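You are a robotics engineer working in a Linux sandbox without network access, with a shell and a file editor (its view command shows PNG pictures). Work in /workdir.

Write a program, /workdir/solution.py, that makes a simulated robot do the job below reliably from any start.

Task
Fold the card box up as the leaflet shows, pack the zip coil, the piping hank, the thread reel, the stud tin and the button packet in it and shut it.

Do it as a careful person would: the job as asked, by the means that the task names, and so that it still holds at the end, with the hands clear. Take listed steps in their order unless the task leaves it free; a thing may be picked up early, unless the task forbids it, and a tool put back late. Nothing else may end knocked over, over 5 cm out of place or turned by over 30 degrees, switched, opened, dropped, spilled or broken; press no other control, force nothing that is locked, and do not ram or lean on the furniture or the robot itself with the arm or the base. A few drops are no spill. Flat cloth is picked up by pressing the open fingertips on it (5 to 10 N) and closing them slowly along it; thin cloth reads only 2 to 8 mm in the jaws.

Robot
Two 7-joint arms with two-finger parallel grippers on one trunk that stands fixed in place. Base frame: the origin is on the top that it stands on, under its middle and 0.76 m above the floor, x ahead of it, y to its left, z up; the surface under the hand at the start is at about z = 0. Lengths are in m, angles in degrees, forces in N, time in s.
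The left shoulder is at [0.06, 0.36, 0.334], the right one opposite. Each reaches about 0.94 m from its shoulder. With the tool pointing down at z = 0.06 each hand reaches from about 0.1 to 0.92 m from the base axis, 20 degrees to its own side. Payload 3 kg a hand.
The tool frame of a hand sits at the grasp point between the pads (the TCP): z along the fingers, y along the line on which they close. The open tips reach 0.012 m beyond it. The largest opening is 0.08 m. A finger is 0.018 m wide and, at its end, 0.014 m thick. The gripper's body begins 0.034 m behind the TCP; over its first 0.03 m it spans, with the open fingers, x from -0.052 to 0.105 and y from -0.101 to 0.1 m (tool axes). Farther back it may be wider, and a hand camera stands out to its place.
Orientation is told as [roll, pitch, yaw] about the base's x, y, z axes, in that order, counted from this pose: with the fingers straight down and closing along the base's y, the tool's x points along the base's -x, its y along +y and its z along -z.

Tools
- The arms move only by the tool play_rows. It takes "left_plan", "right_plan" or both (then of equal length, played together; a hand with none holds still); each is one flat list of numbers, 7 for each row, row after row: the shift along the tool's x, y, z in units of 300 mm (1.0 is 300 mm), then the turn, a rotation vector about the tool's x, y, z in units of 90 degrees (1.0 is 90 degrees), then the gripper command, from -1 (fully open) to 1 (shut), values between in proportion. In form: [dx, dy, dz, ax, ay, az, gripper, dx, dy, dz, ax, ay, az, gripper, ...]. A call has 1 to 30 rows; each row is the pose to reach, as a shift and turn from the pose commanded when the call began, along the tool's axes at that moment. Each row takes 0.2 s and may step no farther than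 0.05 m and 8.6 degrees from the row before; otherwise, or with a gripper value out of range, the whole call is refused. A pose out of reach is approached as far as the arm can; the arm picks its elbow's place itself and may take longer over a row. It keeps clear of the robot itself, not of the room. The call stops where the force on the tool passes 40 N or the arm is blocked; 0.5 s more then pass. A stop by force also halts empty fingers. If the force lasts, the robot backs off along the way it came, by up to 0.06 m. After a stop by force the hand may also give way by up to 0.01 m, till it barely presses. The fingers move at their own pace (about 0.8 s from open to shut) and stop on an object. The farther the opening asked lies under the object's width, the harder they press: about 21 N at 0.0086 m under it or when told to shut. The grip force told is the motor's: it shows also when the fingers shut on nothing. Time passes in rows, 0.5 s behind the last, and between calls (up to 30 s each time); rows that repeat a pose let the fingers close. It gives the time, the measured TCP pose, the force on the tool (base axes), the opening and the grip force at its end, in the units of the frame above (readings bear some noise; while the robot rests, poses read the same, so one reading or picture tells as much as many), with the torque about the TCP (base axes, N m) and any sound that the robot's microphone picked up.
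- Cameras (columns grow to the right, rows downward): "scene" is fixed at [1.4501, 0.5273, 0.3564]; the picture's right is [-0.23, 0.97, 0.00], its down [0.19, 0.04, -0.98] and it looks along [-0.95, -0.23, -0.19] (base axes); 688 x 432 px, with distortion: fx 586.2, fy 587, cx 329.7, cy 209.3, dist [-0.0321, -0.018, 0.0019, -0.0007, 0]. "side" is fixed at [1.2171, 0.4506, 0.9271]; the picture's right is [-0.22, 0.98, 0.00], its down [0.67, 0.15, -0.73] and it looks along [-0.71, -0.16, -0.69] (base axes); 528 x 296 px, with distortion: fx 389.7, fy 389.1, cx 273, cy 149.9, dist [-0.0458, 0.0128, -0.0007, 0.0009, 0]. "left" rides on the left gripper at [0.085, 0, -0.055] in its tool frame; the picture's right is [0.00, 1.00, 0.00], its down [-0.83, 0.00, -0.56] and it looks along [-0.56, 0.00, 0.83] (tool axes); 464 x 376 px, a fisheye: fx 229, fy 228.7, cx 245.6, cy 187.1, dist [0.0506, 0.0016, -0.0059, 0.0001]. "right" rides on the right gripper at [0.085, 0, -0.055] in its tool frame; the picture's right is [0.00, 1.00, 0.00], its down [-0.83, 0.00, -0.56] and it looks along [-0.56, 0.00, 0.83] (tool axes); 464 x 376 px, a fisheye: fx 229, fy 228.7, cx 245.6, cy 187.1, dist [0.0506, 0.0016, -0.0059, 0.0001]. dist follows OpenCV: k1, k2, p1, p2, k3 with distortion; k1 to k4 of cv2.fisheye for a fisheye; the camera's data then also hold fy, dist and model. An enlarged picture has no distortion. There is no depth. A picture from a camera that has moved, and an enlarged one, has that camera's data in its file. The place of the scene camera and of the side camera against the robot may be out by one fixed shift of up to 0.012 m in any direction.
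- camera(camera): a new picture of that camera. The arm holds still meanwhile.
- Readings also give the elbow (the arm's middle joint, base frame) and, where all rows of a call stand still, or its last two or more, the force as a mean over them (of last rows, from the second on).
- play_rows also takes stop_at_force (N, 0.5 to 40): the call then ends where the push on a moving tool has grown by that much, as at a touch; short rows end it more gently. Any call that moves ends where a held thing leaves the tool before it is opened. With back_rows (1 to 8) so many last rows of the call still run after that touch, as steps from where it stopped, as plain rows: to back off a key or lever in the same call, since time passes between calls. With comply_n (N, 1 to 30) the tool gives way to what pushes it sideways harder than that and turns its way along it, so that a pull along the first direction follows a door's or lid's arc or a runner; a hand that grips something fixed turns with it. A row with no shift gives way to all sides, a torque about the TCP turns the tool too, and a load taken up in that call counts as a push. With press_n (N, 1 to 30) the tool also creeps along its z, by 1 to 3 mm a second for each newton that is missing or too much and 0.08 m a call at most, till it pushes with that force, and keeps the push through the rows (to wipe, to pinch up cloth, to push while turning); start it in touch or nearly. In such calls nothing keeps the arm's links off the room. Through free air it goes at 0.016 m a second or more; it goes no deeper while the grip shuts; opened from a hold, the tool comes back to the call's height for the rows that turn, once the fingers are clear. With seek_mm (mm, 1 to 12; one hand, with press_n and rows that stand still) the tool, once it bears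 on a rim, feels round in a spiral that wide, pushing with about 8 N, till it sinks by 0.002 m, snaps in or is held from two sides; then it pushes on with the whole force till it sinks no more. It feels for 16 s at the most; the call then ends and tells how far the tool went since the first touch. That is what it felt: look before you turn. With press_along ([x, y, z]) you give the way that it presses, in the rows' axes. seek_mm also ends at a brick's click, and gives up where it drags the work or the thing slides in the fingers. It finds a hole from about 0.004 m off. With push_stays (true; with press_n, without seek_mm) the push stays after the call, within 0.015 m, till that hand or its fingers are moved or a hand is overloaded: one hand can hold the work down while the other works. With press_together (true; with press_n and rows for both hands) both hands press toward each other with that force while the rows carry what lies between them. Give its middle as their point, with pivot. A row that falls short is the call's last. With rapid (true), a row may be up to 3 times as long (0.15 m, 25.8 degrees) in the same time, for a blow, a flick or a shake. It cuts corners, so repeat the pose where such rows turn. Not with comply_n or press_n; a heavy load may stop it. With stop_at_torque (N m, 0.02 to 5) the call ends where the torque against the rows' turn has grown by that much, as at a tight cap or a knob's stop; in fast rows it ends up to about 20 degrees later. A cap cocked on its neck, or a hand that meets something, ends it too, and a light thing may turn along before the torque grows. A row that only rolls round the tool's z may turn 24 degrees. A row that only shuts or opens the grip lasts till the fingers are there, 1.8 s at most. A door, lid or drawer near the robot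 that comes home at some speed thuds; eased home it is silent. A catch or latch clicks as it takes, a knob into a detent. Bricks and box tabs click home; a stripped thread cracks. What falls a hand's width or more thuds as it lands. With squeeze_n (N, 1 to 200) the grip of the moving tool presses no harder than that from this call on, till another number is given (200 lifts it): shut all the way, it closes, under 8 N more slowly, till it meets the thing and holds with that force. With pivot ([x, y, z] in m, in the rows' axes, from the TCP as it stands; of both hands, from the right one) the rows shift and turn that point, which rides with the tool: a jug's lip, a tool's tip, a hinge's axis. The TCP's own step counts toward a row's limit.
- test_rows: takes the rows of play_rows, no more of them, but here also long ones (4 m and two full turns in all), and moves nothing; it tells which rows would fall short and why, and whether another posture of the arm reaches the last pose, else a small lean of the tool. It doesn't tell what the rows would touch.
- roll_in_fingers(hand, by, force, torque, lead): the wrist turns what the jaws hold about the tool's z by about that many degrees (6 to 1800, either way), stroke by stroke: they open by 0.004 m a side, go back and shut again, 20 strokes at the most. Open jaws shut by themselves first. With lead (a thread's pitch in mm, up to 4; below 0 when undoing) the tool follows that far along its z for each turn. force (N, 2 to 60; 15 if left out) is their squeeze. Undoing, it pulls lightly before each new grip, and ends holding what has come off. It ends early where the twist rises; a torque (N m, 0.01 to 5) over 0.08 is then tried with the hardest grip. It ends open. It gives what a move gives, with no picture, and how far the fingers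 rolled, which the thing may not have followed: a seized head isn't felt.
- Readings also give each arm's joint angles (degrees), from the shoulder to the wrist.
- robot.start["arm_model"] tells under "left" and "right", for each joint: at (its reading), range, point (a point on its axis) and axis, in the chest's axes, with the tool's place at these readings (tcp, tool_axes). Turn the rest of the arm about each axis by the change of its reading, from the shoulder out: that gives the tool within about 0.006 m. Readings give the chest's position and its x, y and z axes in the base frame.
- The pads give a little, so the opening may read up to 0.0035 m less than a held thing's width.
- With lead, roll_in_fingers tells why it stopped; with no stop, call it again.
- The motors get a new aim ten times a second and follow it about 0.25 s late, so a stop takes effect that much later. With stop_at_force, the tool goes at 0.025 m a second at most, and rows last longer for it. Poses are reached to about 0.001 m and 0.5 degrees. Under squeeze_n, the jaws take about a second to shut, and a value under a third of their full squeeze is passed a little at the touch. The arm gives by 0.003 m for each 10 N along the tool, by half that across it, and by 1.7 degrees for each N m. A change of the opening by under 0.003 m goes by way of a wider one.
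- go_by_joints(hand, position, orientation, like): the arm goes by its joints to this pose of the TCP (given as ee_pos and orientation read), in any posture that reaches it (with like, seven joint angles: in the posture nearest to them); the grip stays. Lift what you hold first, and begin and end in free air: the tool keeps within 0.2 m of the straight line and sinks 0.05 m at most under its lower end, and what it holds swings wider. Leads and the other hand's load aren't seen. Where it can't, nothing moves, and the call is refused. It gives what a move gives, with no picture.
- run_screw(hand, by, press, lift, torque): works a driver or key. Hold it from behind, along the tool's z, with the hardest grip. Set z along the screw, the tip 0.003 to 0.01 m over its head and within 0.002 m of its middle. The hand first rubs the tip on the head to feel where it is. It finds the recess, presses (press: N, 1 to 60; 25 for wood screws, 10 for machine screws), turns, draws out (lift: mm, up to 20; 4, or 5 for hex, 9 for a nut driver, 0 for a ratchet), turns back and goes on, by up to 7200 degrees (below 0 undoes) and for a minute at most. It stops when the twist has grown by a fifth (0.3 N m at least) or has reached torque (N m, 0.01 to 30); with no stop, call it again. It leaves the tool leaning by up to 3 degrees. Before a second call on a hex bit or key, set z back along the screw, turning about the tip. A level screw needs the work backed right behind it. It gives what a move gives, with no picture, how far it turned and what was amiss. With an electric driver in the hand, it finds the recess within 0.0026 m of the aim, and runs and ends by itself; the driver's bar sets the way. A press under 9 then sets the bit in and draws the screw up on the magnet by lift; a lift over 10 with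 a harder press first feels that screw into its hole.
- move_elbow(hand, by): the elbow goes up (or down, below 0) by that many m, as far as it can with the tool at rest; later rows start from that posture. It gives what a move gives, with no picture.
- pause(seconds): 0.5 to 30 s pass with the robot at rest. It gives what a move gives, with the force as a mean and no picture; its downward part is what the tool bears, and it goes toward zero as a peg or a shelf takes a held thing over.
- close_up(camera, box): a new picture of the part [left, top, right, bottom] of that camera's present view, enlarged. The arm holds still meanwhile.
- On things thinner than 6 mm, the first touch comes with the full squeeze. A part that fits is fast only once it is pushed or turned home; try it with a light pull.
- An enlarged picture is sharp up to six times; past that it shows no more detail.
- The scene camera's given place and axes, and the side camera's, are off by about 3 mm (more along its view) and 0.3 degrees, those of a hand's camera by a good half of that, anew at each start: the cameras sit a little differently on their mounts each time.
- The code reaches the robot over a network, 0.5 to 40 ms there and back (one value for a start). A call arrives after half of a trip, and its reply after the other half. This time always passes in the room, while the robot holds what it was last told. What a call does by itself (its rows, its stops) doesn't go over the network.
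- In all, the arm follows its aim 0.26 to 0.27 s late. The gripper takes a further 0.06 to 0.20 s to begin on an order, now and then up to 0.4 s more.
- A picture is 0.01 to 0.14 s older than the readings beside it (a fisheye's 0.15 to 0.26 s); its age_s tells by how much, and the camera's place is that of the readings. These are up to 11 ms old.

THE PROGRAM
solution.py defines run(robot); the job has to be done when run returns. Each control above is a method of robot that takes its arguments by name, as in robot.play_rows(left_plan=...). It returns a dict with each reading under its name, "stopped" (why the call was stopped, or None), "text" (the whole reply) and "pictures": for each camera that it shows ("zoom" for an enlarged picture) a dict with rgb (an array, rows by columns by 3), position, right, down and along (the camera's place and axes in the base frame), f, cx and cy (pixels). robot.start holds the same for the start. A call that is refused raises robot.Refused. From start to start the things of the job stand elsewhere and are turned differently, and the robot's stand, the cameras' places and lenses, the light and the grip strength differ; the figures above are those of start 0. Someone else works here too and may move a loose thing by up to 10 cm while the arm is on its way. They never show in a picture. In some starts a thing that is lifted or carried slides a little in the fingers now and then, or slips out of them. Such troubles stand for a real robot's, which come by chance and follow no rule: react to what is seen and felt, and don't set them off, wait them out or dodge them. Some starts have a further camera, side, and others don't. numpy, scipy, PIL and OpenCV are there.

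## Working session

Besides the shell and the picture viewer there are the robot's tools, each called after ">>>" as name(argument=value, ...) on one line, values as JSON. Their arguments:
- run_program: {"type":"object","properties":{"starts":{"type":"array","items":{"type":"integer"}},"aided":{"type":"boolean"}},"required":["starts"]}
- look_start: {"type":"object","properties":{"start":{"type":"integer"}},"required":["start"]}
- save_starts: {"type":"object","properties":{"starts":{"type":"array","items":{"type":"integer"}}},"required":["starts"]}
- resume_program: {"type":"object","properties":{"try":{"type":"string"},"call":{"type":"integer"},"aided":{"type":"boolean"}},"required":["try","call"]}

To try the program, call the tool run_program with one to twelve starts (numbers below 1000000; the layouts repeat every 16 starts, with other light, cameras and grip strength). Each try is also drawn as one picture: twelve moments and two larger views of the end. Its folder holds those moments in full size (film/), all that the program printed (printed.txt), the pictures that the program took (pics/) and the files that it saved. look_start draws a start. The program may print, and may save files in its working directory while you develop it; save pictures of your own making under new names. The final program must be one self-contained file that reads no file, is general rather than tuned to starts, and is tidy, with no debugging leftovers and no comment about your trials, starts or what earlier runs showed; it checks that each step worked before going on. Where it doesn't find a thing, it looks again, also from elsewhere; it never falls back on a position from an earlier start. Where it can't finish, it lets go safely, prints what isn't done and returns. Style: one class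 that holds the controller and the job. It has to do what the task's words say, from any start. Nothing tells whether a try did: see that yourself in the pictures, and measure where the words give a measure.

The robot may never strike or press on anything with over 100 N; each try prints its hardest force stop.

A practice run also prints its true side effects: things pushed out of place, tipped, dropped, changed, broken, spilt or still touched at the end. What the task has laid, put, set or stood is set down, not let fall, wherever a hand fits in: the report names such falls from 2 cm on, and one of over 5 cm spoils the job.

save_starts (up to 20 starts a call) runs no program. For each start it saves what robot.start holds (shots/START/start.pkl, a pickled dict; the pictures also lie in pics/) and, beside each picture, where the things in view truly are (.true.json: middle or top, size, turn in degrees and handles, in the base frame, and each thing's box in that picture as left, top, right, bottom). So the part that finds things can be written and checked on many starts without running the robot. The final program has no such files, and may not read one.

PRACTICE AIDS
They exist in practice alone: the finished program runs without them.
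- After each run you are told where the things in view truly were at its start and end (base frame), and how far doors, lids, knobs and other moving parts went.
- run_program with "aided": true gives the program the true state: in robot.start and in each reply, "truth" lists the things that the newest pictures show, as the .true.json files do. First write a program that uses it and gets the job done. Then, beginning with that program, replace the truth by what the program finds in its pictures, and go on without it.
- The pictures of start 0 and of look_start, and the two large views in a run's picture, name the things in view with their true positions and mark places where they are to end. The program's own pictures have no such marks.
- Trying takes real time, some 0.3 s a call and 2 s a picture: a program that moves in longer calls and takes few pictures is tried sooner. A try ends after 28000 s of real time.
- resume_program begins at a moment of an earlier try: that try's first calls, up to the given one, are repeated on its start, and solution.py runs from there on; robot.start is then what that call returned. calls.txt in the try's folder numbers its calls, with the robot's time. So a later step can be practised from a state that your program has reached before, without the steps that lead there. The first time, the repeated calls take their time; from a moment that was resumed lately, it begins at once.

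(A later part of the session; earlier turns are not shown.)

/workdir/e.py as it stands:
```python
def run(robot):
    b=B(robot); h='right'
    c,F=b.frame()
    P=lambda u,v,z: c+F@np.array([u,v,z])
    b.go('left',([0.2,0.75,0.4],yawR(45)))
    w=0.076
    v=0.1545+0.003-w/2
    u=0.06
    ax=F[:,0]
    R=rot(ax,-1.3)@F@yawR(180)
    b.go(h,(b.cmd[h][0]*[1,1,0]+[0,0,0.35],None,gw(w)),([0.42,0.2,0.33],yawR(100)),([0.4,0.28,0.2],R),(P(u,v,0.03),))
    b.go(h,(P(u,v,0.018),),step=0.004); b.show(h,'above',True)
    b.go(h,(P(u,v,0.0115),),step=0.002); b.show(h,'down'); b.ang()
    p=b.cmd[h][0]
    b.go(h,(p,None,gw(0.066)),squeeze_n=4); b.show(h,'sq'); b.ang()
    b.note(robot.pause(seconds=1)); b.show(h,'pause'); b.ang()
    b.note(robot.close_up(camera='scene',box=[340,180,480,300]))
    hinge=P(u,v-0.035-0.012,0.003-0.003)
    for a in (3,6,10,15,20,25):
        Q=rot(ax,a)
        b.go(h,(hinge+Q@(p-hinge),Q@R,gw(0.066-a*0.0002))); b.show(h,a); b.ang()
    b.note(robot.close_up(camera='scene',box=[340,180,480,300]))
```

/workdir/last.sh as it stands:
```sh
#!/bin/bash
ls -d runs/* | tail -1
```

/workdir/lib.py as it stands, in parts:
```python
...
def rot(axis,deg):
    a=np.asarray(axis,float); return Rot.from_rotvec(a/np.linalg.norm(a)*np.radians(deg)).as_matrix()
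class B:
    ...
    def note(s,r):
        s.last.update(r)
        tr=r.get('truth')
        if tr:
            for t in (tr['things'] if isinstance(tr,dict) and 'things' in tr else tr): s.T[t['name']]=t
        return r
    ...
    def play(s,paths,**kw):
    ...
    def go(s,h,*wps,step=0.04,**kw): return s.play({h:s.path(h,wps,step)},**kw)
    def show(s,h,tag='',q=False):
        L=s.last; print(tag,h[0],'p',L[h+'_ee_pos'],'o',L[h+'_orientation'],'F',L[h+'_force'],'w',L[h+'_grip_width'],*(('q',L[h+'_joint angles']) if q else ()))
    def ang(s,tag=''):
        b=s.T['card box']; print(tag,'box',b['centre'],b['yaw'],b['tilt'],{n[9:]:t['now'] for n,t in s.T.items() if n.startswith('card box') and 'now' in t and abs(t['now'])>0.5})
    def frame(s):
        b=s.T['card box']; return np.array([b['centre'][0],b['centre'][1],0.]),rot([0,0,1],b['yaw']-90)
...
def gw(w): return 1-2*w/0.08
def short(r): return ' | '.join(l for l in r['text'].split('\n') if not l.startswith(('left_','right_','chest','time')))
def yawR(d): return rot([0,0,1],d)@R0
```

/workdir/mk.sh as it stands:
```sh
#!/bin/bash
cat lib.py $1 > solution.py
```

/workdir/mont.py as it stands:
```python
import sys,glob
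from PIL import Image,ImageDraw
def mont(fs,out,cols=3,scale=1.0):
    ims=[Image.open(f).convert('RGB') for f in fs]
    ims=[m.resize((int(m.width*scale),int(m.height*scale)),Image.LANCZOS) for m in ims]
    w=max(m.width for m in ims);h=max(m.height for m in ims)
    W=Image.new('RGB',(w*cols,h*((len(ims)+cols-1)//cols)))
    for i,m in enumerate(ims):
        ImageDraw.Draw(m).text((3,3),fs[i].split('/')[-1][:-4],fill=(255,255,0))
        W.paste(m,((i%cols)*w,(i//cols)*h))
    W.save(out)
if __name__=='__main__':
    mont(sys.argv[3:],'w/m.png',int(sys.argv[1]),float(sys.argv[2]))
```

>>> run_program(starts=[4], aided=true)

```text
start 4: the program ran to its end; ended at 24 s after 15 calls; force stops 0; side effects: kit box is still touched; picture: runs/010_start4/film.png
truly, at the start (base frame, m): card box middle [0.279, 0.179, 0.002], turned 112.0 degrees; zip coil middle [0.6, 0.366, 0.017], turned -175.0 degrees; card box inside top [0.278, 0.178, 0.003], turned 112.0 degrees; piping hank middle [0.607, 0.276, 0.016], turned -175.0 degrees; thread reel middle [0.527, 0.32, 0.018], turned -175.0 degrees; stud tin middle [0.538, 0.211, 0.015], turned -175.0 degrees; button packet middle [0.615, 0.182, 0.016], turned -175.0 degrees; card box right front ear middle [0.335, 0.34, 0.002], turned to -0.0 degrees (shut 90.0, open 0.0); card box inner wall middle [0.439, 0.245, 0.002], turned to -0.0 degrees (shut 90.0, open 0.0); card box wall top middle [0.412, 0.233, 0.002], turned to -0.0 degrees (shut 90.0, open 0.0); card box front wall middle [0.384, 0.222, 0.002], turned to -0.0 degrees (shut 90.0, open 0.0); card box right side middle [0.231, 0.297, 0.002], turned to 0.0 degrees (shut 90.0, open 0.0); leaflet middle [0.391, -0.145, 0.133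], turned 172.0 degrees; card box left front ear middle [0.432, 0.103, 0.002], turned to -0.0 degrees (shut 90.0, open 0.0); notions tray middle [0.571, 0.274, 0.006], turned -175.0 degrees; iron heat dial middle [0.92, -0.035, 0.087], turned to 0.0 degrees (shut 0.0, open 270.0)
truly, at the end (base frame, m): card box middle [0.28, 0.178, 0.002], turned 112.0 degrees; zip coil middle [0.6, 0.366, 0.017], turned -175.0 degrees; card box inside top [0.278, 0.177, 0.003], turned 112.0 degrees; piping hank middle [0.607, 0.276, 0.016], turned -175.0 degrees; thread reel middle [0.527, 0.32, 0.018], turned -175.0 degrees; stud tin middle [0.538, 0.211, 0.015], turned -175.0 degrees; button packet middle [0.615, 0.182, 0.016], turned -175.0 degrees; card box right front ear middle [0.336, 0.339, 0.002], turned to 0.0 degrees (shut 90.0, open 0.0); card box right side middle [0.232, 0.297, 0.002], turned to 0.2 degrees (shut 90.0, open 0.0); card box front wall middle [0.385, 0.22, 0.002], turned to 0.0 degrees (shut 90.0, open 0.0); card box wall top middle [0.412, 0.232, 0.002], turned to -0.0 degrees (shut 90.0, open 0.0); card box inner wall middle [0.44, 0.243, 0.002], turned to -0.0 degrees (shut 90.0, open 0.0); card box right back ear middle [0.127, 0.254, 0.002], turned to 0.0 degrees (shut 90.0, open 0.0); card box back wall middle [0.175, 0.135, 0.002], turned to 0.0 degrees (shut 90.0, open 0.0); card box left front ear middle [0.432, 0.102, 0.002], turned to 0.0 degrees (shut 90.0, open 0.0); card box left side middle [0.328, 0.059, 0.002], turned to -0.0 degrees (shut 90.0, open 0.0)
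truly, parts that move: card box right front ear turns from 90 (shut) to 0 (open) degrees: -0 at the start, -0 to -0 on the way, 0 at the end; card box inner wall turns from 90 (shut) to 0 (open) degrees: -0 at the start, -0 to -0 on the way, -0 at the end; card box wall top turns from 90 (shut) to 0 (open) degrees: -0 at the start, -0 to -0 on the way, -0 at the end; card box front wall turns from 90 (shut) to 0 (open) degrees: -0 at the start, -0 to -0 on the way, 0 at the end; card box right side turns from 90 (shut) to 0 (open) degrees: 0 at the start, 0 to 0.2 on the way, 0.2 at the end; card box left front ear turns from 90 (shut) to 0 (open) degrees: -0 at the start, -0 to -0 on the way, 0 at the end; iron heat dial turns from 0 (shut) to 270 (open) degrees: 0 at the start, 0 to 0 on the way, 0 at the end; card box left side turns from 90 (shut) to 0 (open) degrees: 0 at the start, 0 to 0 on the way, -0 at the end
above r p [0.2895, 0.3123, 0.0186] o [1.3, 0.0, -158.0] F [-0.1, 0.3, -1.3] w 0.0757 q [47.6, 60.0, 30.6, 81.3, -36.6, 49.9, -112.0]
down r p [0.2897, 0.3125, 0.014] o [1.6, 0.0, -158.0] F [-0.3, -2.4, 5.4] w 0.0763
 box [0.279, 0.179, 0.002] 112.0 0 {}
sq r p [0.2899, 0.3128, 0.0142] o [1.7, 0.2, -158.0] F [-0.3, -1.8, 6.6] w 0.0652
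 box [0.28, 0.177, 0.002] 112.0 0 {}
pause r p [0.2902, 0.312, 0.014] o [1.7, 0.2, -158.0] F [1.2, -1.2, 6.4] w 0.0659
 box [0.28, 0.176, 0.002] 112.0 0 {}
3 r p [0.2904, 0.3114, 0.0164] o [-1.5, 0.2, -158.0] F [1.3, 1.2, 5.8] w 0.0657
 box [0.28, 0.176, 0.002] 112.0 0 {}
6 r p [0.2906, 0.3101, 0.0183] o [-4.5, 0.2, -157.9] F [0.2, -0.3, 4.9] w 0.0657
 box [0.28, 0.176, 0.002] 112.0 0 {}
10 r p [0.2911, 0.3098, 0.0213] o [-8.2, -0.1, -157.8] F [0.5, -1.3, 4.1] w 0.0644
 box [0.28, 0.177, 0.002] 112.0 0 {}
15 r p [0.2913, 0.3071, 0.0249] o [-13.4, 0.2, -157.8] F [0.4, 0.6, 4.5] w 0.0621
 box [0.28, 0.177, 0.002] 112.0 0 {}
20 r p [0.2924, 0.3053, 0.0287] o [-18.4, 0.2, -157.8] F [-0.9, 0.1, 3.9] w 0.0624
 box [0.28, 0.177, 0.002] 112.0 0 {}
25 r p [0.2937, 0.303, 0.0315] o [-23.2, 0.2, -158.3] F [-0.6, -0.7, 4.6] w 0.0605
 box [0.28, 0.178, 0.002] 112.0 0 {}
```

```bash
cd /workdir; python3 - <<'E'
s=open('e.py').read()
i=s.index("    b.go(h,(P(u,v,0.0115)")
s=s[:i]+'''    b.go(h,(P(u,v,0.0095),),step=0.002); b.show(h,'down'); b.ang()
    p=b.cmd[h][0]
    b.go(h,(p,None,gw(0.056)),squeeze_n=4); b.show(h,'sq'); b.ang()
    b.note(robot.pause(seconds=1)); b.show(h,'pause'); b.ang(); print(b.last['right_grasp_force'])
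    b.note(robot.close_up(camera='scene',box=[350,210,440,280]))
    hinge=P(u,v-0.035-0.012,0.003-0.0045)
    for a in (1,2,4,7,10,15,20,25):
        Q=rot(ax,a)
        b.go(h,(hinge+Q@(p-hinge),Q@R)); b.show(h,a); b.ang(b.last['right_grasp_force'])
        if a in(4,25): b.note(robot.close_up(camera='scene',box=[350,210,440,280]))
'''
open('e.py','w').write(s)
s=open('lib.py').read()
s=s.replace("'w',L[h+'_grip_width'],","'w',L[h+'_grip_width'],L[h+'_grasp_force'],")
open('lib.py','w').write(s)
E
./mk.sh e.py
```

```text
(no output)
```

>>> run_program(starts=[4], aided=true)

```text
start 4: the program ran to its end; ended at 27 s after 18 calls; force stops 0; side effects: kit box is still touched; picture: runs/011_start4/film.png
truly, at the start (base frame, m): card box middle [0.279, 0.179, 0.002], turned 112.0 degrees; zip coil middle [0.6, 0.366, 0.017], turned -175.0 degrees; card box inside top [0.278, 0.178, 0.003], turned 112.0 degrees; piping hank middle [0.607, 0.276, 0.016], turned -175.0 degrees; thread reel middle [0.527, 0.32, 0.018], turned -175.0 degrees; stud tin middle [0.538, 0.211, 0.015], turned -175.0 degrees; button packet middle [0.615, 0.182, 0.016], turned -175.0 degrees; card box right front ear middle [0.335, 0.34, 0.002], turned to -0.0 degrees (shut 90.0, open 0.0); card box inner wall middle [0.439, 0.245, 0.002], turned to -0.0 degrees (shut 90.0, open 0.0); card box wall top middle [0.412, 0.233, 0.002], turned to -0.0 degrees (shut 90.0, open 0.0); card box front wall middle [0.384, 0.222, 0.002], turned to -0.0 degrees (shut 90.0, open 0.0); card box right side middle [0.231, 0.297, 0.002], turned to 0.0 degrees (shut 90.0, open 0.0); leaflet middle [0.391, -0.145, 0.133], turned 172.0 degrees; card box left front ear middle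 [0.432, 0.103, 0.002], turned to -0.0 degrees (shut 90.0, open 0.0); notions tray middle [0.571, 0.274, 0.006], turned -175.0 degrees; iron heat dial middle [0.92, -0.035, 0.087], turned to 0.0 degrees (shut 0.0, open 270.0)
truly, at the end (base frame, m): card box middle [0.278, 0.184, 0.002], turned 113.0 degrees; zip coil middle [0.6, 0.366, 0.017], turned -175.0 degrees; card box inside top [0.277, 0.183, 0.003], turned 113.0 degrees; piping hank middle [0.607, 0.276, 0.016], turned -175.0 degrees; thread reel middle [0.527, 0.32, 0.018], turned -175.0 degrees; stud tin middle [0.538, 0.211, 0.015], turned -175.0 degrees; button packet middle [0.615, 0.182, 0.016], turned -175.0 degrees; card box right front ear middle [0.332, 0.346, 0.002], turned to 0.0 degrees (shut 90.0, open 0.0); card box right side middle [0.228, 0.302, 0.002], turned to 0.6 degrees (shut 90.0, open 0.0); card box front wall middle [0.383, 0.228, 0.002], turned to 0.0 degrees (shut 90.0, open 0.0); card box wall top middle [0.41, 0.24, 0.002], turned to -0.0 degrees (shut 90.0, open 0.0); card box inner wall middle [0.437, 0.251, 0.002], turned to -0.0 degrees (shut 90.0, open 0.0); card box right back ear middle [0.125, 0.258, 0.002], turned to 0.0 degrees (shut 90.0, open 0.0); card box back wall middle [0.174, 0.14, 0.002], turned to 0.0 degrees (shut 90.0, open 0.0); card box left front ear middle [0.432, 0.11, 0.002], turned to 0.0 degrees (shut 90.0, open 0.0); card box left side middle [0.328, 0.066, 0.002], turned to 0.0 degrees (shut 90.0, open 0.0)
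truly, parts that move: card box right front ear turns from 90 (shut) to 0 (open) degrees: -0 at the start, -0 to -0 on the way, 0 at the end; card box inner wall turns from 90 (shut) to 0 (open) degrees: -0 at the start, -0 to -0 on the way, -0 at the end; card box wall top turns from 90 (shut) to 0 (open) degrees: -0 at the start, -0 to -0 on the way, -0 at the end; card box front wall turns from 90 (shut) to 0 (open) degrees: -0 at the start, -0 to -0 on the way, 0 at the end; card box right side turns from 90 (shut) to 0 (open) degrees: 0 at the start, 0 to 5.3 on the way, 0.6 at the end; card box left front ear turns from 90 (shut) to 0 (open) degrees: -0 at the start, -0 to -0 on the way, 0 at the end; iron heat dial turns from 0 (shut) to 270 (open) degrees: 0 at the start, 0 to 0 on the way, 0 at the end; card box left side turns from 90 (shut) to 0 (open) degrees: 0 at the start, 0 to 0 on the way, 0 at the end
above r p [0.2897, 0.3123, 0.0182] o [1.2, 0.1, -158.1] F [-0.3, 0.5, 0.6] w 0.076 0.1 q [47.6, 59.9, 30.6, 81.3, -36.6, 49.7, -111.8]
down r p [0.2899, 0.3126, 0.0139] o [1.6, 0.2, -158.2] F [0.6, -1.2, 7.8] w 0.0764 0.8
 box [0.279, 0.179, 0.002] 112.0 0 {}
sq r p [0.2898, 0.3132, 0.014] o [1.6, 0.3, -157.8] F [0.5, 0.5, 7.6] w 0.0719 4.6
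 box [0.279, 0.18, 0.002] 113.0 0 {}
pause r p [0.2898, 0.3132, 0.014] o [1.6, 0.3, -157.8] F [1.1, 0.4, 7.2] w 0.0719 4.7
 box [0.279, 0.18, 0.002] 113.0 0 {}
4.7
1 r p [0.2897, 0.3128, 0.0148] o [0.6, 0.2, -157.8] F [1.0, 1.1, 7.4] w 0.0719 4.2
4.2 box [0.279, 0.18, 0.002] 113.0 0 {'right side': 1.5}
2 r p [0.29, 0.3126, 0.0152] o [-0.3, 0.1, -157.8] F [-0.2, 2.0, 7.9] w 0.0718 4.3
4.3 box [0.279, 0.18, 0.002] 113.0 0 {'right side': 2.7}
4 r p [0.29, 0.312, 0.0166] o [-2.1, 0.1, -157.8] F [0.2, 2.6, 6.3] w 0.0717 3.9
3.9 box [0.279, 0.18, 0.002] 113.0 0 {'right side': 5.3}
7 r p [0.2912, 0.3114, 0.0184] o [-5.2, 0.1, -157.9] F [1.3, -2.7, 8.9] w 0.0597 1.0
1.0 box [0.279, 0.183, 0.002] 113.0 0 {'right side': 0.6}
10 r p [0.2914, 0.3099, 0.0208] o [-8.3, 0.2, -157.8] F [1.8, 0.3, 6.7] w 0.0566 0.0
0.0 box [0.278, 0.184, 0.002] 113.0 0 {'right side': 0.6}
15 r p [0.2924, 0.3084, 0.0241] o [-13.2, 0.3, -158.1] F [-0.3, 0.9, 6.7] w 0.0565 0.1
0.1 box [0.279, 0.184, 0.002] 113.0 0 {'right side': 0.6}
20 r p [0.2929, 0.3065, 0.0276] o [-18.3, 0.1, -158.0] F [-0.4, 0.0, 6.2] w 0.0565 0.1
0.1 box [0.279, 0.184, 0.002] 113.0 0 {'right side': 0.6}
25 r p [0.2937, 0.3037, 0.0308] o [-23.6, -0.1, -157.9] F [-0.5, 1.3, 7.0] w 0.0563 0.1
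0.1 box [0.278, 0.184, 0.002] 113.0 0 {'right side': 0.6}
```

```bash
cd /workdir; d=$(./last.sh); python3 mont.py 2 1 $(ls $d/pics/*zoom.png | head -2)
```

```text
(no output)
```

View /workdir/w/m.png

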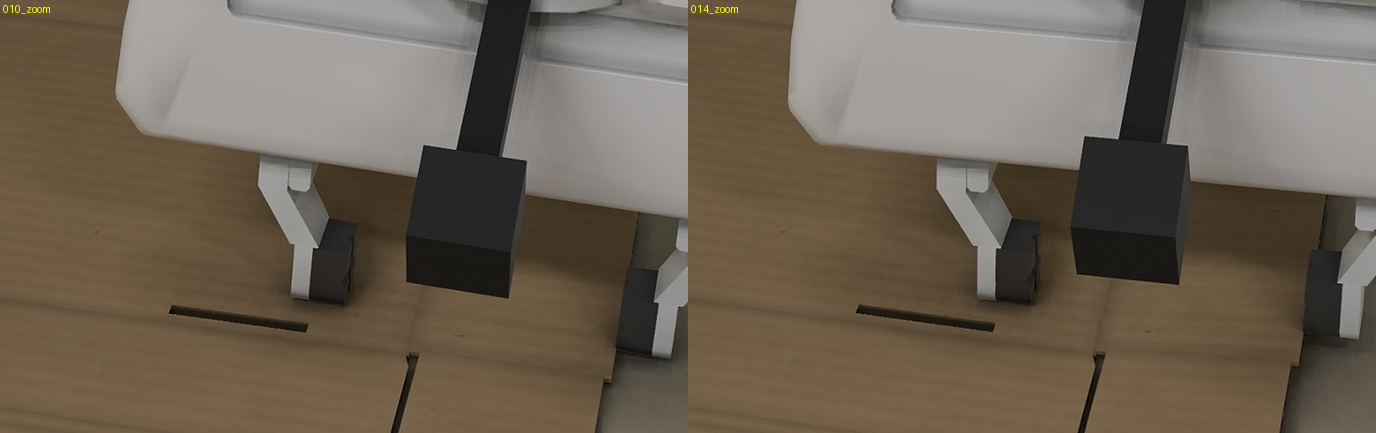

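```bash
cd /workdir; python3 - <<'E'
s=open('e.py').read()
i=s.index("    b.go(h,(P(u,v,0.018)")
s=s[:i]+'''    for z,sq,tilt in ((0.003,8,-1.3),(-0.002,14,-1.0),(0.0,20,-1.0)):
        c,F=b.frame(); ax=F[:,0]; R=rot(ax,tilt)@F@yawR(180)
        b.go(h,(P(u,v,0.03),R,gw(w)),(P(u,v,0.02),None,None,0.004))
        b.go(h,(P(u,v,z),),step=0.003); b.show(h,'down')
        p=b.cmd[h][0]
        b.go(h,(p,None,gw(0.056)),squeeze_n=sq); b.show(h,'sq'); b.ang()
        hinge=P(u,v-0.035-0.012,z-0.011)
        ok=True
        for a in (3,6,9,12,16,20,25):
            Q=rot(ax,a)
            b.go(h,(hinge+Q@(p-hinge)+0*(Q@np.array([0,0,0.014-z])-[0,0,0.014-z]),Q@R)); b.show(h,a); b.ang()
            if b.T['card box right side']['now']<a*0.5: ok=False;break
        if ok: break
        b.go(h,(b.cmd[h][0]+[0,0,0.03],None,gw(w)))
    b.note(robot.close_up(camera='scene',box=[350,210,440,280]))
'''
open('e.py','w').write(s)
E
./mk.sh e.py
```

```text
(no output)
```

>>> run_program(starts=[4], aided=true)

```text
start 4: the program ran to its end; ended at 56 s after 31 calls; force stops 1, the hardest at 40 N; side effects: kit box is still touched; kit box right side is still touched; picture: runs/012_start4/film.png
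truly, at the start (base frame, m): card box middle [0.279, 0.179, 0.002], turned 112.0 degrees; zip coil middle [0.6, 0.366, 0.017], turned -175.0 degrees; card box inside top [0.278, 0.178, 0.003], turned 112.0 degrees; piping hank middle [0.607, 0.276, 0.016], turned -175.0 degrees; thread reel middle [0.527, 0.32, 0.018], turned -175.0 degrees; stud tin middle [0.538, 0.211, 0.015], turned -175.0 degrees; button packet middle [0.615, 0.182, 0.016], turned -175.0 degrees; card box right front ear middle [0.335, 0.34, 0.002], turned to -0.0 degrees (shut 90.0, open 0.0); card box inner wall middle [0.439, 0.245, 0.002], turned to -0.0 degrees (shut 90.0, open 0.0); card box wall top middle [0.412, 0.233, 0.002], turned to -0.0 degrees (shut 90.0, open 0.0); card box front wall middle [0.384, 0.222, 0.002], turned to -0.0 degrees (shut 90.0, open 0.0); card box right side middle [0.231, 0.297, 0.002], turned to 0.0 degrees (shut 90.0, open 0.0); leaflet middle [0.391, -0.145, 0.133], turned 172.0 degrees; card box left front ear middle [0.432, 0.103, 0.002], turned to -0.0 degrees (shut 90.0, open 0.0); notions tray middle [0.571, 0.274, 0.006], turned -175.0 degrees; iron heat dial middle [0.92, -0.035, 0.087], turned to 0.0 degrees (shut 0.0, open 270.0)
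truly, at the end (base frame, m): card box middle [0.279, 0.189, 0.002], turned 113.0 degrees; zip coil middle [0.6, 0.366, 0.017], turned -175.0 degrees; card box inside top [0.278, 0.189, 0.003], turned 113.0 degrees; piping hank middle [0.607, 0.276, 0.016], turned -175.0 degrees; thread reel middle [0.527, 0.32, 0.018], turned -175.0 degrees; stud tin middle [0.538, 0.211, 0.015], turned -175.0 degrees; button packet middle [0.615, 0.182, 0.016], turned -175.0 degrees; card box right front ear middle [0.335, 0.345, 0.019], turned to 0.0 degrees (shut 90.0, open 0.0); card box right side middle [0.232, 0.301, 0.019], turned to 40.7 degrees (shut 90.0, open 0.0); card box front wall middle [0.384, 0.234, 0.002], turned to 0.1 degrees (shut 90.0, open 0.0); card box wall top middle [0.411, 0.245, 0.002], turned to -0.0 degrees (shut 90.0, open 0.0); card box inner wall middle [0.438, 0.257, 0.002], turned to -0.0 degrees (shut 90.0, open 0.0); card box right back ear middle [0.128, 0.257, 0.019], turned to 0.0 degrees (shut 90.0, open 0.0); card box back wall middle [0.175, 0.145, 0.002], turned to 0.0 degrees (shut 90.0, open 0.0); card box left front ear middle [0.433, 0.115, 0.002], turned to 0.1 degrees (shut 90.0, open 0.0); card box left side middle [0.329, 0.071, 0.002], turned to 0.0 degrees (shut 90.0, open 0.0)
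truly, parts that move: card box right front ear turns from 90 (shut) to 0 (open) degrees: -0 at the start, -0 to -0 on the way, 0 at the end; card box inner wall turns from 90 (shut) to 0 (open) degrees: -0 at the start, -0 to -0 on the way, -0 at the end; card box wall top turns from 90 (shut) to 0 (open) degrees: -0 at the start, -0 to -0 on the way, -0 at the end; card box front wall turns from 90 (shut) to 0 (open) degrees: -0 at the start, -0 to 0.1 on the way, 0.1 at the end; card box right side turns from 90 (shut) to 0 (open) degrees: 0 at the start, 0 to 40.7 on the way, 40.7 at the end; card box left front ear turns from 90 (shut) to 0 (open) degrees: -0 at the start, -0 to 0.1 on the way, 0.1 at the end; iron heat dial turns from 0 (shut) to 270 (open) degrees: 0 at the start, 0 to 0 on the way, 0 at the end; card box left side turns from 90 (shut) to 0 (open) degrees: 0 at the start, 0 to 0 on the way, 0 at the end
] o [-6.2, 0.2, -158.2] F [0.2, -7.2, 17.8] w 0.0614 2.1
 box [0.279, 0.183, 0.002] 113.0 0 {}
down r p [0.2875, 0.3177, 0.0138] o [1.6, 0.1, -157.1] F [-3.4, -14.9, 32.1] w 0.077 2.4
sq r p [0.2874, 0.3194, 0.0138] o [1.7, 0.2, -156.8] F [-2.3, -6.0, 29.2] w 0.0711 14.4
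 box [0.279, 0.187, 0.002] 113.0 0 {}
3 r p [0.2877, 0.3188, 0.0154] o [-0.5, 0.3, -156.8] F [-2.9, -3.8, 26.4] w 0.071 14.2
 box [0.279, 0.187, 0.002] 113.0 0 {'right side': 3.0}
6 r p [0.2881, 0.3181, 0.0171] o [-3.4, 0.4, -156.9] F [-1.3, -2.3, 24.3] w 0.0708 13.3
 box [0.279, 0.187, 0.002] 113.0 0 {'right side': 7.2}
9 r p [0.2884, 0.3174, 0.0191] o [-6.4, 0.4, -156.9] F [-2.1, -0.7, 23.3] w 0.0709 12.4
 box [0.279, 0.187, 0.002] 113.0 0 {'right side': 11.4}
12 r p [0.2888, 0.3163, 0.0214] o [-9.5, 0.4, -156.9] F [-2.4, 0.4, 23.5] w 0.07 14.9
 box [0.279, 0.187, 0.002] 113.0 0 {'right side': 15.9}
16 r p [0.2895, 0.3147, 0.0241] o [-13.5, 0.5, -157.0] F [-3.5, -0.2, 25.1] w 0.0693 12.7
 box [0.279, 0.187, 0.002] 113.0 0 {'right side': 21.8}
STOP stopped in row 1 (right hand): the force on the tool passed its limit at 40 N (the reading
20 r p [0.2915, 0.3109, 0.0266] o [-16.8, 0.2, -157.1] F [0.0, -0.3, 3.5] w 0.0559 0.1
 box [0.279, 0.189, 0.002] 113.0 0 {'right side': 4.2}
down r p [0.2883, 0.322, 0.0138] o [1.6, 0.2, -157.3] F [-3.5, -11.2, 28.9] w 0.0772 3.6
sq r p [0.2888, 0.3231, 0.0139] o [1.2, 0.5, -157.1] F [0.0, -2.0, 25.3] w 0.0691 16.8
 box [0.279, 0.189, 0.002] 113.0 0 {'right side': 5.0}
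3 r p [0.2891, 0.3227, 0.0161] o [-1.4, 0.5, -157.1] F [1.2, -1.2, 24.1] w 0.0684 16.6
 box [0.279, 0.189, 0.002] 113.0 0 {'right side': 8.6}
6 r p [0.2895, 0.3222, 0.0178] o [-4.3, 0.4, -157.1] F [-0.8, -0.1, 25.0] w 0.0684 15.6
 box [0.279, 0.189, 0.002] 113.0 0 {'right side': 12.6}
9 r p [0.2898, 0.3212, 0.0196] o [-7.2, 0.5, -157.2] F [-0.7, -1.8, 25.5] w 0.0677 17.7
 box [0.279, 0.189, 0.002] 113.0 0 {'right side': 16.6}
12 r p [0.29, 0.3201, 0.0217] o [-10.3, 0.6, -157.2] F [0.0, 0.0, 25.6] w 0.067 17.8
 box [0.279, 0.189, 0.002] 113.0 0 {'right side': 21.0}
16 r p [0.2908, 0.3187, 0.0246] o [-14.4, 0.6, -157.2] F [-0.1, 0.4, 23.4] w 0.0659 16.1
 box [0.279, 0.189, 0.002] 113.0 0 {'right side': 27.1}
20 r p [0.2913, 0.318, 0.0278] o [-19.0, 0.6, -157.2] F [-1.7, 3.1, 23.4] w 0.0619 14.7
 box [0.279, 0.189, 0.002] 113.0 0 {'right side': 33.6}
25 r p [0.2923, 0.3153, 0.0303] o [-23.9, 0.6, -157.3] F [-0.7, 1.3, 23.1] w 0.0602 9.8
 box [0.279, 0.189, 0.002] 113.0 0 {'right side': 40.7}
```

```bash
cd /workdir; d=$(./last.sh); head -14 $d/printed.txt; tail -4 $d/calls.txt; cat > e.py <<'E'
def run(robot):
    b=B(robot); h='right'
    b.note(robot.camera(camera='side'))
    c,F=b.frame(); ax=F[:,0]
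    P=lambda u,v,z: c+F@np.array([u,v,z])
    p,R=b.cmd[h]; p=p-[0,0,0.012]; b.cmd[h]=(p,R)
    ydir=R[:,1]*np.sign(R[:,1]@F[:,1])
    w0=0.060
    for w in (0.05,0.04,0.03,0.022):
        b.go(h,(p-ydir*(w0-w)/2+[0,0,0.004],None,gw(w-0.002)),squeeze_n=30); b.show(h,w); b.ang()
    b.note(robot.close_up(camera='scene',box=[330,180,470,290]))
    b.go(h,(None,None,gw(0.06))); b.show(h,'open'); b.ang()
    for k in range(3):
        b.note(robot.pause(seconds=[1,5,20][k])); b.ang('wait')
    b.note(robot.close_up(camera='scene',box=[330,180,470,290]))
E
./mk.sh e.py
```

```text
down r p [0.2902, 0.3129, 0.0137] o [1.7, 0.2, -158.2] F [-1.3, -8.1, 20.0] w 0.0767 1.8
sq r p [0.2905, 0.3134, 0.0137] o [1.8, 0.2, -158.1] F [-1.6, -8.2, 22.2] w 0.0721 7.3
 box [0.279, 0.18, 0.002] 113.0 0 {}
3 r p [0.2905, 0.3128, 0.0159] o [-0.9, 0.2, -158.1] F [0.1, -1.3, 17.4] w 0.0716 7.6
 box [0.279, 0.18, 0.002] 113.0 0 {'right side': 3.8}
6 r p [0.2908, 0.3122, 0.0172] o [-3.5, 0.4, -158.2] F [-1.7, -2.8, 18.8] w 0.0714 7.0
 box [0.279, 0.18, 0.002] 113.0 0 {'right side': 7.5}
9 r p [0.2924, 0.3101, 0.0188] o [-6.2, 0.2, -158.2] F [0.2, -7.2, 17.8] w 0.0614 2.1
 box [0.279, 0.183, 0.002] 113.0 0 {}
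down r p [0.2875, 0.3177, 0.0138] o [1.6, 0.1, -157.1] F [-3.4, -14.9, 32.1] w 0.077 2.4
sq r p [0.2874, 0.3194, 0.0138] o [1.7, 0.2, -156.8] F [-2.3, -6.0, 29.2] w 0.0711 14.4
 box [0.279, 0.187, 0.002] 113.0 0 {}
3 r p [0.2877, 0.3188, 0.0154] o [-0.5, 0.3, -156.8] F [-2.9, -3.8, 26.4] w 0.071 14.2
 box [0.279, 0.187, 0.002] 113.0 0 {'right side': 3.0}
28 54.1 s play_rows
29 55.3 s play_rows
30 56.0 s play_rows
31 56.1 s close_up
```

>>> resume_program(try="runs/012_start4", call=30, aided=true)

```text
start 4: the program ran to its end; ended at 91 s after 11 calls; force stops 2, the hardest at 40 N; side effects: kit box is still touched; picture: runs/013_start4/film.png
truly, at the start (base frame, m): card box middle [0.279, 0.179, 0.002], turned 112.0 degrees; zip coil middle [0.6, 0.366, 0.017], turned -175.0 degrees; card box inside top [0.278, 0.178, 0.003], turned 112.0 degrees; piping hank middle [0.607, 0.276, 0.016], turned -175.0 degrees; thread reel middle [0.527, 0.32, 0.018], turned -175.0 degrees; stud tin middle [0.538, 0.211, 0.015], turned -175.0 degrees; button packet middle [0.615, 0.182, 0.016], turned -175.0 degrees; card box right front ear middle [0.335, 0.34, 0.002], turned to -0.0 degrees (shut 90.0, open 0.0); card box inner wall middle [0.439, 0.245, 0.002], turned to -0.0 degrees (shut 90.0, open 0.0); card box wall top middle [0.412, 0.233, 0.002], turned to -0.0 degrees (shut 90.0, open 0.0); card box front wall middle [0.384, 0.222, 0.002], turned to -0.0 degrees (shut 90.0, open 0.0); card box right side middle [0.231, 0.297, 0.002], turned to 0.0 degrees (shut 90.0, open 0.0); leaflet middle [0.391, -0.145, 0.133], turned 172.0 degrees; card box left front ear middle [0.432, 0.103, 0.002], turned to -0.0 degrees (shut 90.0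, open 0.0); notions tray middle [0.571, 0.274, 0.006], turned -175.0 degrees; iron heat dial middle [0.92, -0.035, 0.087], turned to 0.0 degrees (shut 0.0, open 270.0)
truly, at the end (base frame, m): card box middle [0.286, 0.166, 0.002], turned 109.0 degrees; zip coil middle [0.6, 0.366, 0.017], turned -175.0 degrees; card box inside top [0.284, 0.165, 0.003], turned 109.0 degrees; piping hank middle [0.608, 0.276, 0.016], turned -175.0 degrees; thread reel middle [0.528, 0.319, 0.018], turned -175.0 degrees; stud tin middle [0.54, 0.21, 0.015], turned -175.0 degrees; button packet middle [0.617, 0.182, 0.016], turned -175.0 degrees; card box right front ear middle [0.35, 0.323, 0.008], turned to 0.0 degrees (shut 90.0, open 0.0); card box right side middle [0.244, 0.286, 0.008], turned to 15.0 degrees (shut 90.0, open 0.0); card box front wall middle [0.393, 0.203, 0.002], turned to 0.0 degrees (shut 90.0, open 0.0); card box wall top middle [0.421, 0.213, 0.002], turned to -0.0 degrees (shut 90.0, open 0.0); card box inner wall middle [0.449, 0.223, 0.002], turned to -0.0 degrees (shut 90.0, open 0.0); card box right back ear middle [0.138, 0.249, 0.008], turned to 0.0 degrees (shut 90.0, open 0.0); card box back wall middle [0.179, 0.129, 0.002], turned to 0.0 degrees (shut 90.0, open 0.0); card box left front ear middle [0.434, 0.082, 0.002], turned to 0.1 degrees (shut 90.0, open 0.0); card box left side middle [0.328, 0.045, 0.002], turned to 0.1 degrees (shut 90.0, open 0.0)
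truly, parts that move: card box right front ear turns from 90 (shut) to 0 (open) degrees: -0 at the start, -0 to -0 on the way, 0 at the end; card box inner wall turns from 90 (shut) to 0 (open) degrees: -0 at the start, -0 to -0 on the way, -0 at the end; card box wall top turns from 90 (shut) to 0 (open) degrees: -0 at the start, -0 to -0 on the way, -0 at the end; card box front wall turns from 90 (shut) to 0 (open) degrees: -0 at the start, -0 to 0.6 on the way, 0 at the end; card box right side turns from 90 (shut) to 0 (open) degrees: 0 at the start, 0 to 40.7 on the way, 15 at the end; card box left front ear turns from 90 (shut) to 0 (open) degrees: -0 at the start, -0 to 0.1 on the way, 0.1 at the end; iron heat dial turns from 0 (shut) to 270 (open) degrees: 0 at the start, 0 to 0 on the way, 0 at the end; card box left side turns from 90 (shut) to 0 (open) degrees: 0 at the start, 0 to 0.1 on the way, 0.1 at the end
STOP stopped in row 1 (right hand): the force on the tool passed its limit at 40 N (the reading
0.05 r p [0.2911, 0.3135, 0.0301] o [-23.7, 0.3, -157.2] F [0.0, 0.1, 1.5] w 0.0502 0.0
 box [0.281, 0.177, 0.002] 111.0 0 {'right side': 15.1, 'front wall': 0.6}
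0.04 r p [0.2952, 0.3106, 0.0255] o [-23.7, 0.4, -157.3] F [-4.6, 4.3, 16.7] w 0.0363 0.1
 box [0.282, 0.177, 0.002] 111.0 0 {'right side': 15.1}
0.03 r p [0.2979, 0.3049, 0.0235] o [-23.7, 0.4, -157.2] F [-3.1, -0.5, 16.6] w 0.0273 0.1
 box [0.283, 0.176, 0.002] 111.0 0 {'right side': 15.0}
0.022 r p [0.2997, 0.3021, 0.0221] o [-24.2, 0.5, -157.3] F [-3.1, -0.1, 16.0] w 0.019 0.1
 box [0.283, 0.176, 0.002] 111.0 0 {'right side': 15.0}
open r p [0.2995, 0.3049, 0.0307] o [-24.0, 0.6, -157.2] F [-2.2, 3.8, 13.3] w 0.0589 0.1
 box [0.286, 0.167, 0.002] 109.0 0 {'right side': 15.0}
wait box [0.286, 0.167, 0.002] 109.0 0 {'right side': 15.0}
wait box [0.286, 0.166, 0.002] 109.0 0 {'right side': 15.0}
wait box [0.286, 0.166, 0.002] 109.0 0 {'right side': 15.0}
```

```bash
cd /workdir
cat > e.py <<'E'
def run(robot):
    b=B(robot); h='right'
    b.go('left',([0.2,0.75,0.4],yawR(45)))
    c,F=b.frame()
    P=lambda u,v,z: c+F@np.array([u,v,z])
    b.go(h,(b.cmd[h][0]*[1,1,0]+[0,0,0.35],None),([0.42,0.2,0.33],yawR(100)),([0.4,0.28,0.2],F@yawR(180)))
    u=0.06
    def lift(w,vedge,wend,sq,N,roll,tilt):
        ax=F[:,0]; R=rot(ax,tilt)@F@yawR(180); v=vedge+0.004-w/2
        b.go(h,(P(u,v,0.05),R,gw(w)),(P(u,v,0.025),None,None,0.01),(P(u,v,0.0145),None,None,0.003)); b.show(h,'down')
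        p=b.cmd[h][0]; piv=P(u,v-w/2+0.003-0.013,0.003)
        rows=[(p,R,gw(w))]*5+[(p,R,gw(wend))]*8
        for a in np.linspace(0,roll,15)[1:]:
            Q=rot(ax,a); rows.append((piv+Q@(p-piv),Q@R,gw(wend)))
        r=b.play({h:rows},squeeze_n=sq,press_n=N,press_along=list(R.T@[0,0,-1.]),push_stays=True); b.show(h,'rolled'); b.ang(); print(short(r))
    lift(0.076,0.1545,0.05,15,22,30,-1.0)
    b.note(robot.close_up(camera='scene',box=[330,180,470,290]))
    b.go(h,(None,None,gw(0.08))); b.go(h,(b.cmd[h][0]+[0,0,0.04],)); b.ang('released')
    c,F=b.frame(); th=np.radians(b.T['card box right side']['now'])
    lift(0.076,0.1015+0.053*np.cos(th)+0.001,0.03,12,18,30,0)
    b.note(robot.close_up(camera='scene',box=[330,180,470,290]))
    b.go(h,(None,None,gw(0.08))); b.go(h,(b.cmd[h][0]+[0,0,0.06],)); b.ang('released')
    c,F=b.frame(); th=b.T['card box right side']['now']; ax=F[:,0]
    def at(t,d=0.036,u=0.04):
        Q=rot(ax,t-90); return P(u,0.1015,0.0015)+Q@np.array([0,0,d+0.012]),Q@F@yawR(180)
    t0=max(th,62)
    b.go(h,(*at(t0,0.07),gw(0.04)),(*at(t0,0.03),None,0.01))
    b.go(h,(None,None,1),squeeze_n=200); b.show(h,'pinch'); b.ang()
    for tt in (90,110,124):
        for t in (tt,):
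            b.play({h:[(*at(a,0.03),1) for a in np.linspace(t0,t,10)]}); b.note(robot.pause(seconds=1)); b.show(h,t); print('   T',b.last['right_torque']); b.ang()
        b.go(h,(None,None,gw(0.05))); b.ang('released')
        t0=b.T['card box right side']['now']; c,F=b.frame(); ax=F[:,0]
        b.go(h,at(t0,0.03),step=0.01); b.ang('released')
        if tt<124: b.go(h,(None,None,1))
    b.note(robot.close_up(camera='scene',box=[330,180,470,290]))
E
./mk.sh e.py
```

```text
(no output)
```

>>> run_program(starts=[4], aided=true)

```text
start 4: the program crashed; ended at 52 s after 20 calls; force stops 2, the hardest at 40 N; side effects: none; picture: runs/014_start4/film.png
truly, at the start (base frame, m): card box middle [0.279, 0.179, 0.002], turned 112.0 degrees; zip coil middle [0.6, 0.366, 0.017], turned -175.0 degrees; card box inside top [0.278, 0.178, 0.003], turned 112.0 degrees; piping hank middle [0.607, 0.276, 0.016], turned -175.0 degrees; thread reel middle [0.527, 0.32, 0.018], turned -175.0 degrees; stud tin middle [0.538, 0.211, 0.015], turned -175.0 degrees; button packet middle [0.615, 0.182, 0.016], turned -175.0 degrees; card box right front ear middle [0.335, 0.34, 0.002], turned to -0.0 degrees (shut 90.0, open 0.0); card box inner wall middle [0.439, 0.245, 0.002], turned to -0.0 degrees (shut 90.0, open 0.0); card box wall top middle [0.412, 0.233, 0.002], turned to -0.0 degrees (shut 90.0, open 0.0); card box front wall middle [0.384, 0.222, 0.002], turned to -0.0 degrees (shut 90.0, open 0.0); card box right side middle [0.231, 0.297, 0.002], turned to 0.0 degrees (shut 90.0, open 0.0); leaflet middle [0.391, -0.145, 0.133], turned 172.0 degrees; card box left front ear middle [0.432, 0.103, 0.002], turned to -0.0 degrees (shut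 90.0, open 0.0); notions tray middle [0.571, 0.274, 0.006], turned -175.0 degrees; iron heat dial middle [0.92, -0.035, 0.087], turned to 0.0 degrees (shut 0.0, open 270.0)
truly, at the end (base frame, m): card box middle [0.279, 0.189, 0.002], turned 113.0 degrees; zip coil middle [0.6, 0.366, 0.017], turned -175.0 degrees; card box inside top [0.278, 0.188, 0.003], turned 113.0 degrees; piping hank middle [0.607, 0.276, 0.016], turned -175.0 degrees; thread reel middle [0.527, 0.32, 0.018], turned -175.0 degrees; stud tin middle [0.538, 0.211, 0.015], turned -175.0 degrees; button packet middle [0.615, 0.182, 0.016], turned -175.0 degrees; card box right side middle [0.229, 0.307, 0.002], turned to 0.4 degrees (shut 90.0, open 0.0); card box right front ear middle [0.333, 0.351, 0.002], turned to 0.4 degrees (shut 90.0, open 0.0); card box front wall middle [0.384, 0.233, 0.002], turned to 0.3 degrees (shut 90.0, open 0.0); card box wall top middle [0.411, 0.245, 0.002], turned to 0.0 degrees (shut 90.0, open 0.0); card box right back ear middle [0.126, 0.263, 0.002], turned to 0.3 degrees (shut 90.0, open 0.0); card box inner wall middle [0.438, 0.256, 0.002], turned to 0.0 degrees (shut 90.0, open 0.0); card box back wall middle [0.175, 0.145, 0.002], turned to -0.0 degrees (shut 90.0, open 0.0); card box left side middle [0.329, 0.071, 0.002], turned to 0.1 degrees (shut 90.0, open 0.0); card box left front ear middle [0.433, 0.115, 0.002], turned to 0.1 degrees (shut 90.0, open 0.0)
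truly, parts that move: card box right front ear turns from 90 (shut) to 0 (open) degrees: -0 at the start, -0 to 0.4 on the way, 0.4 at the end; card box inner wall turns from 90 (shut) to 0 (open) degrees: -0 at the start, -0 to -0 on the way, 0 at the end; card box wall top turns from 90 (shut) to 0 (open) degrees: -0 at the start, -0 to -0 on the way, 0 at the end; card box front wall turns from 90 (shut) to 0 (open) degrees: -0 at the start, -0 to 0.4 on the way, 0.3 at the end; card box right side turns from 90 (shut) to 0 (open) degrees: 0 at the start, 0 to 0.4 on the way, 0.4 at the end; card box left front ear turns from 90 (shut) to 0 (open) degrees: -0 at the start, -0 to 0.1 on the way, 0.1 at the end; iron heat dial turns from 0 (shut) to 270 (open) degrees: 0 at the start, 0 to 0 on the way, 0 at the end; card box left side turns from 90 (shut) to 0 (open) degrees: 0 at the start, 0 to 0.1 on the way, 0.1 at the end
down r p [0.2894, 0.3131, 0.0146] o [0.9, 0.0, -158.0] F [-0.1, -0.3, 0.8] w 0.0763 0.6
rolled r p [0.2944, 0.304, 0.029] o [-27.8, 0.2, -158.1] F [-1.4, -8.8, 23.7] w 0.0488 0.1
 box [0.278, 0.186, 0.002] 113.0 0 {}
right joints allow a turn about the tool's z of: [310.0, -100.0]
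STOP stopped in row 1 (right hand): the force on the tool passed its limit at 40 N (the reading
released box [0.279, 0.185, 0.002] 113.0 0 {}
down r p [0.2871, 0.3203, 0.0157] o [-0.4, 0.2, -157.0] F [0.8, -1.5, 7.9] w 0.0759 0.9
rolled r p [0.2918, 0.3124, 0.0264] o [-30.3, 0.2, -157.2] F [0.9, -4.1, 15.6] w 0.0285 0.1
 box [0.276, 0.198, 0.002] 114.0 0 {}
right joints allow a turn about the tool's z of: [310.0, -100.0] | stops so far: 1, the hardest at 40 N
STOP stopped in row 1 (right hand): the force on the tool passed its limit at 40 N (the reading
released box [0.279, 0.189, 0.002] 113.0 0 {}
!! right hand out of reach, approached as far as the arm can: row 5 (row 5: the arm would meet the other arm; short by 0.005 m and 7.0 degrees)
pinch r p [0.2751, 0.3265, 0.0832] o [-0.9, 0.4, -156.9] F [-0.1, -0.7, 0.2] w 0.0 24.8
 box [0.279, 0.189, 0.002] 113.0 0 {}
90 r p [0.2831, 0.308, 0.0779] o [-29.2, 0.3, -156.9] F [0.2, -0.2, 0.1] w 0.0 24.1
   T [-0.01, 0.01, 0.02]
 box [0.279, 0.189, 0.002] 113.0 0 {}
released box [0.279, 0.189, 0.002] 113.0 0 {}
!! right hand out of reach, approached as far as the arm can: row 5 (row 5: the arm would meet the other arm; short by 0.005 m and 7.0 degrees)
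released box [0.279, 0.189, 0.002] 113.0 0 {}
Traceback (most recent call last):
  File "solution.py", line 96, in run
    b.play({h:[(*at(a,0.03),1) for a in np.linspace(t0,t,10)]}); b.note(robot.pause(seconds=1)); b.show(h,t); print('   T',b.last['right_torque']); b.ang()
    ~~~~~~^^^^^^^^^^^^^^^^^^^^^^^^^^^^^^^^^^^^^^^^^^^^^^^^^^^^^
  File "solution.py", line 31, in play
    r=s.note(s.r.play_rows(**a,**kw))
             ~~~~~~~~~~~~~^^^^^^^^^^
Refused: row 2 steps farther than a row can; nothing moved
```

```bash
cd /workdir; d=$(./last.sh); head -n -14 $d/printed.txt; python3 mont.py 3 0.8 $d/pics/*zoom.png
```

```text
down r p [0.2894, 0.3131, 0.0146] o [0.9, 0.0, -158.0] F [-0.1, -0.3, 0.8] w 0.0763 0.6
rolled r p [0.2944, 0.304, 0.029] o [-27.8, 0.2, -158.1] F [-1.4, -8.8, 23.7] w 0.0488 0.1
 box [0.278, 0.186, 0.002] 113.0 0 {}
right joints allow a turn about the tool's z of: [310.0, -100.0]
STOP stopped in row 1 (right hand): the force on the tool passed its limit at 40 N (the reading
released box [0.279, 0.185, 0.002] 113.0 0 {}
down r p [0.2871, 0.3203, 0.0157] o [-0.4, 0.2, -157.0] F [0.8, -1.5, 7.9] w 0.0759 0.9
rolled r p [0.2918, 0.3124, 0.0264] o [-30.3, 0.2, -157.2] F [0.9, -4.1, 15.6] w 0.0285 0.1
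 box [0.276, 0.198, 0.002] 114.0 0 {}
right joints allow a turn about the tool's z of: [310.0, -100.0] | stops so far: 1, the hardest at 40 N
STOP stopped in row 1 (right hand): the force on the tool passed its limit at 40 N (the reading
released box [0.279, 0.189, 0.002] 113.0 0 {}
!! right hand out of reach, approached as far as the arm can: row 5 (row 5: the arm would meet the other arm; short by 0.005 m and 7.0 degrees)
pinch r p [0.2751, 0.3265, 0.0832] o [-0.9, 0.4, -156.9] F [-0.1, -0.7, 0.2] w 0.0 24.8
 box [0.279, 0.189, 0.002] 113.0 0 {}
90 r p [0.2831, 0.308, 0.0779] o [-29.2, 0.3, -156.9] F [0.2, -0.2, 0.1] w 0.0 24.1
   T [-0.01, 0.01, 0.02]
 box [0.279, 0.189, 0.002] 113.0 0 {}
released box [0.279, 0.189, 0.002] 113.0 0 {}
!! right hand out of reach, approached as far as the arm can: row 5 (row 5: the arm would meet the other arm; short by 0.005 m and 7.0 degrees)
released box [0.279, 0.189, 0.002] 113.0 0 {}
Traceback (most recent call last):
```

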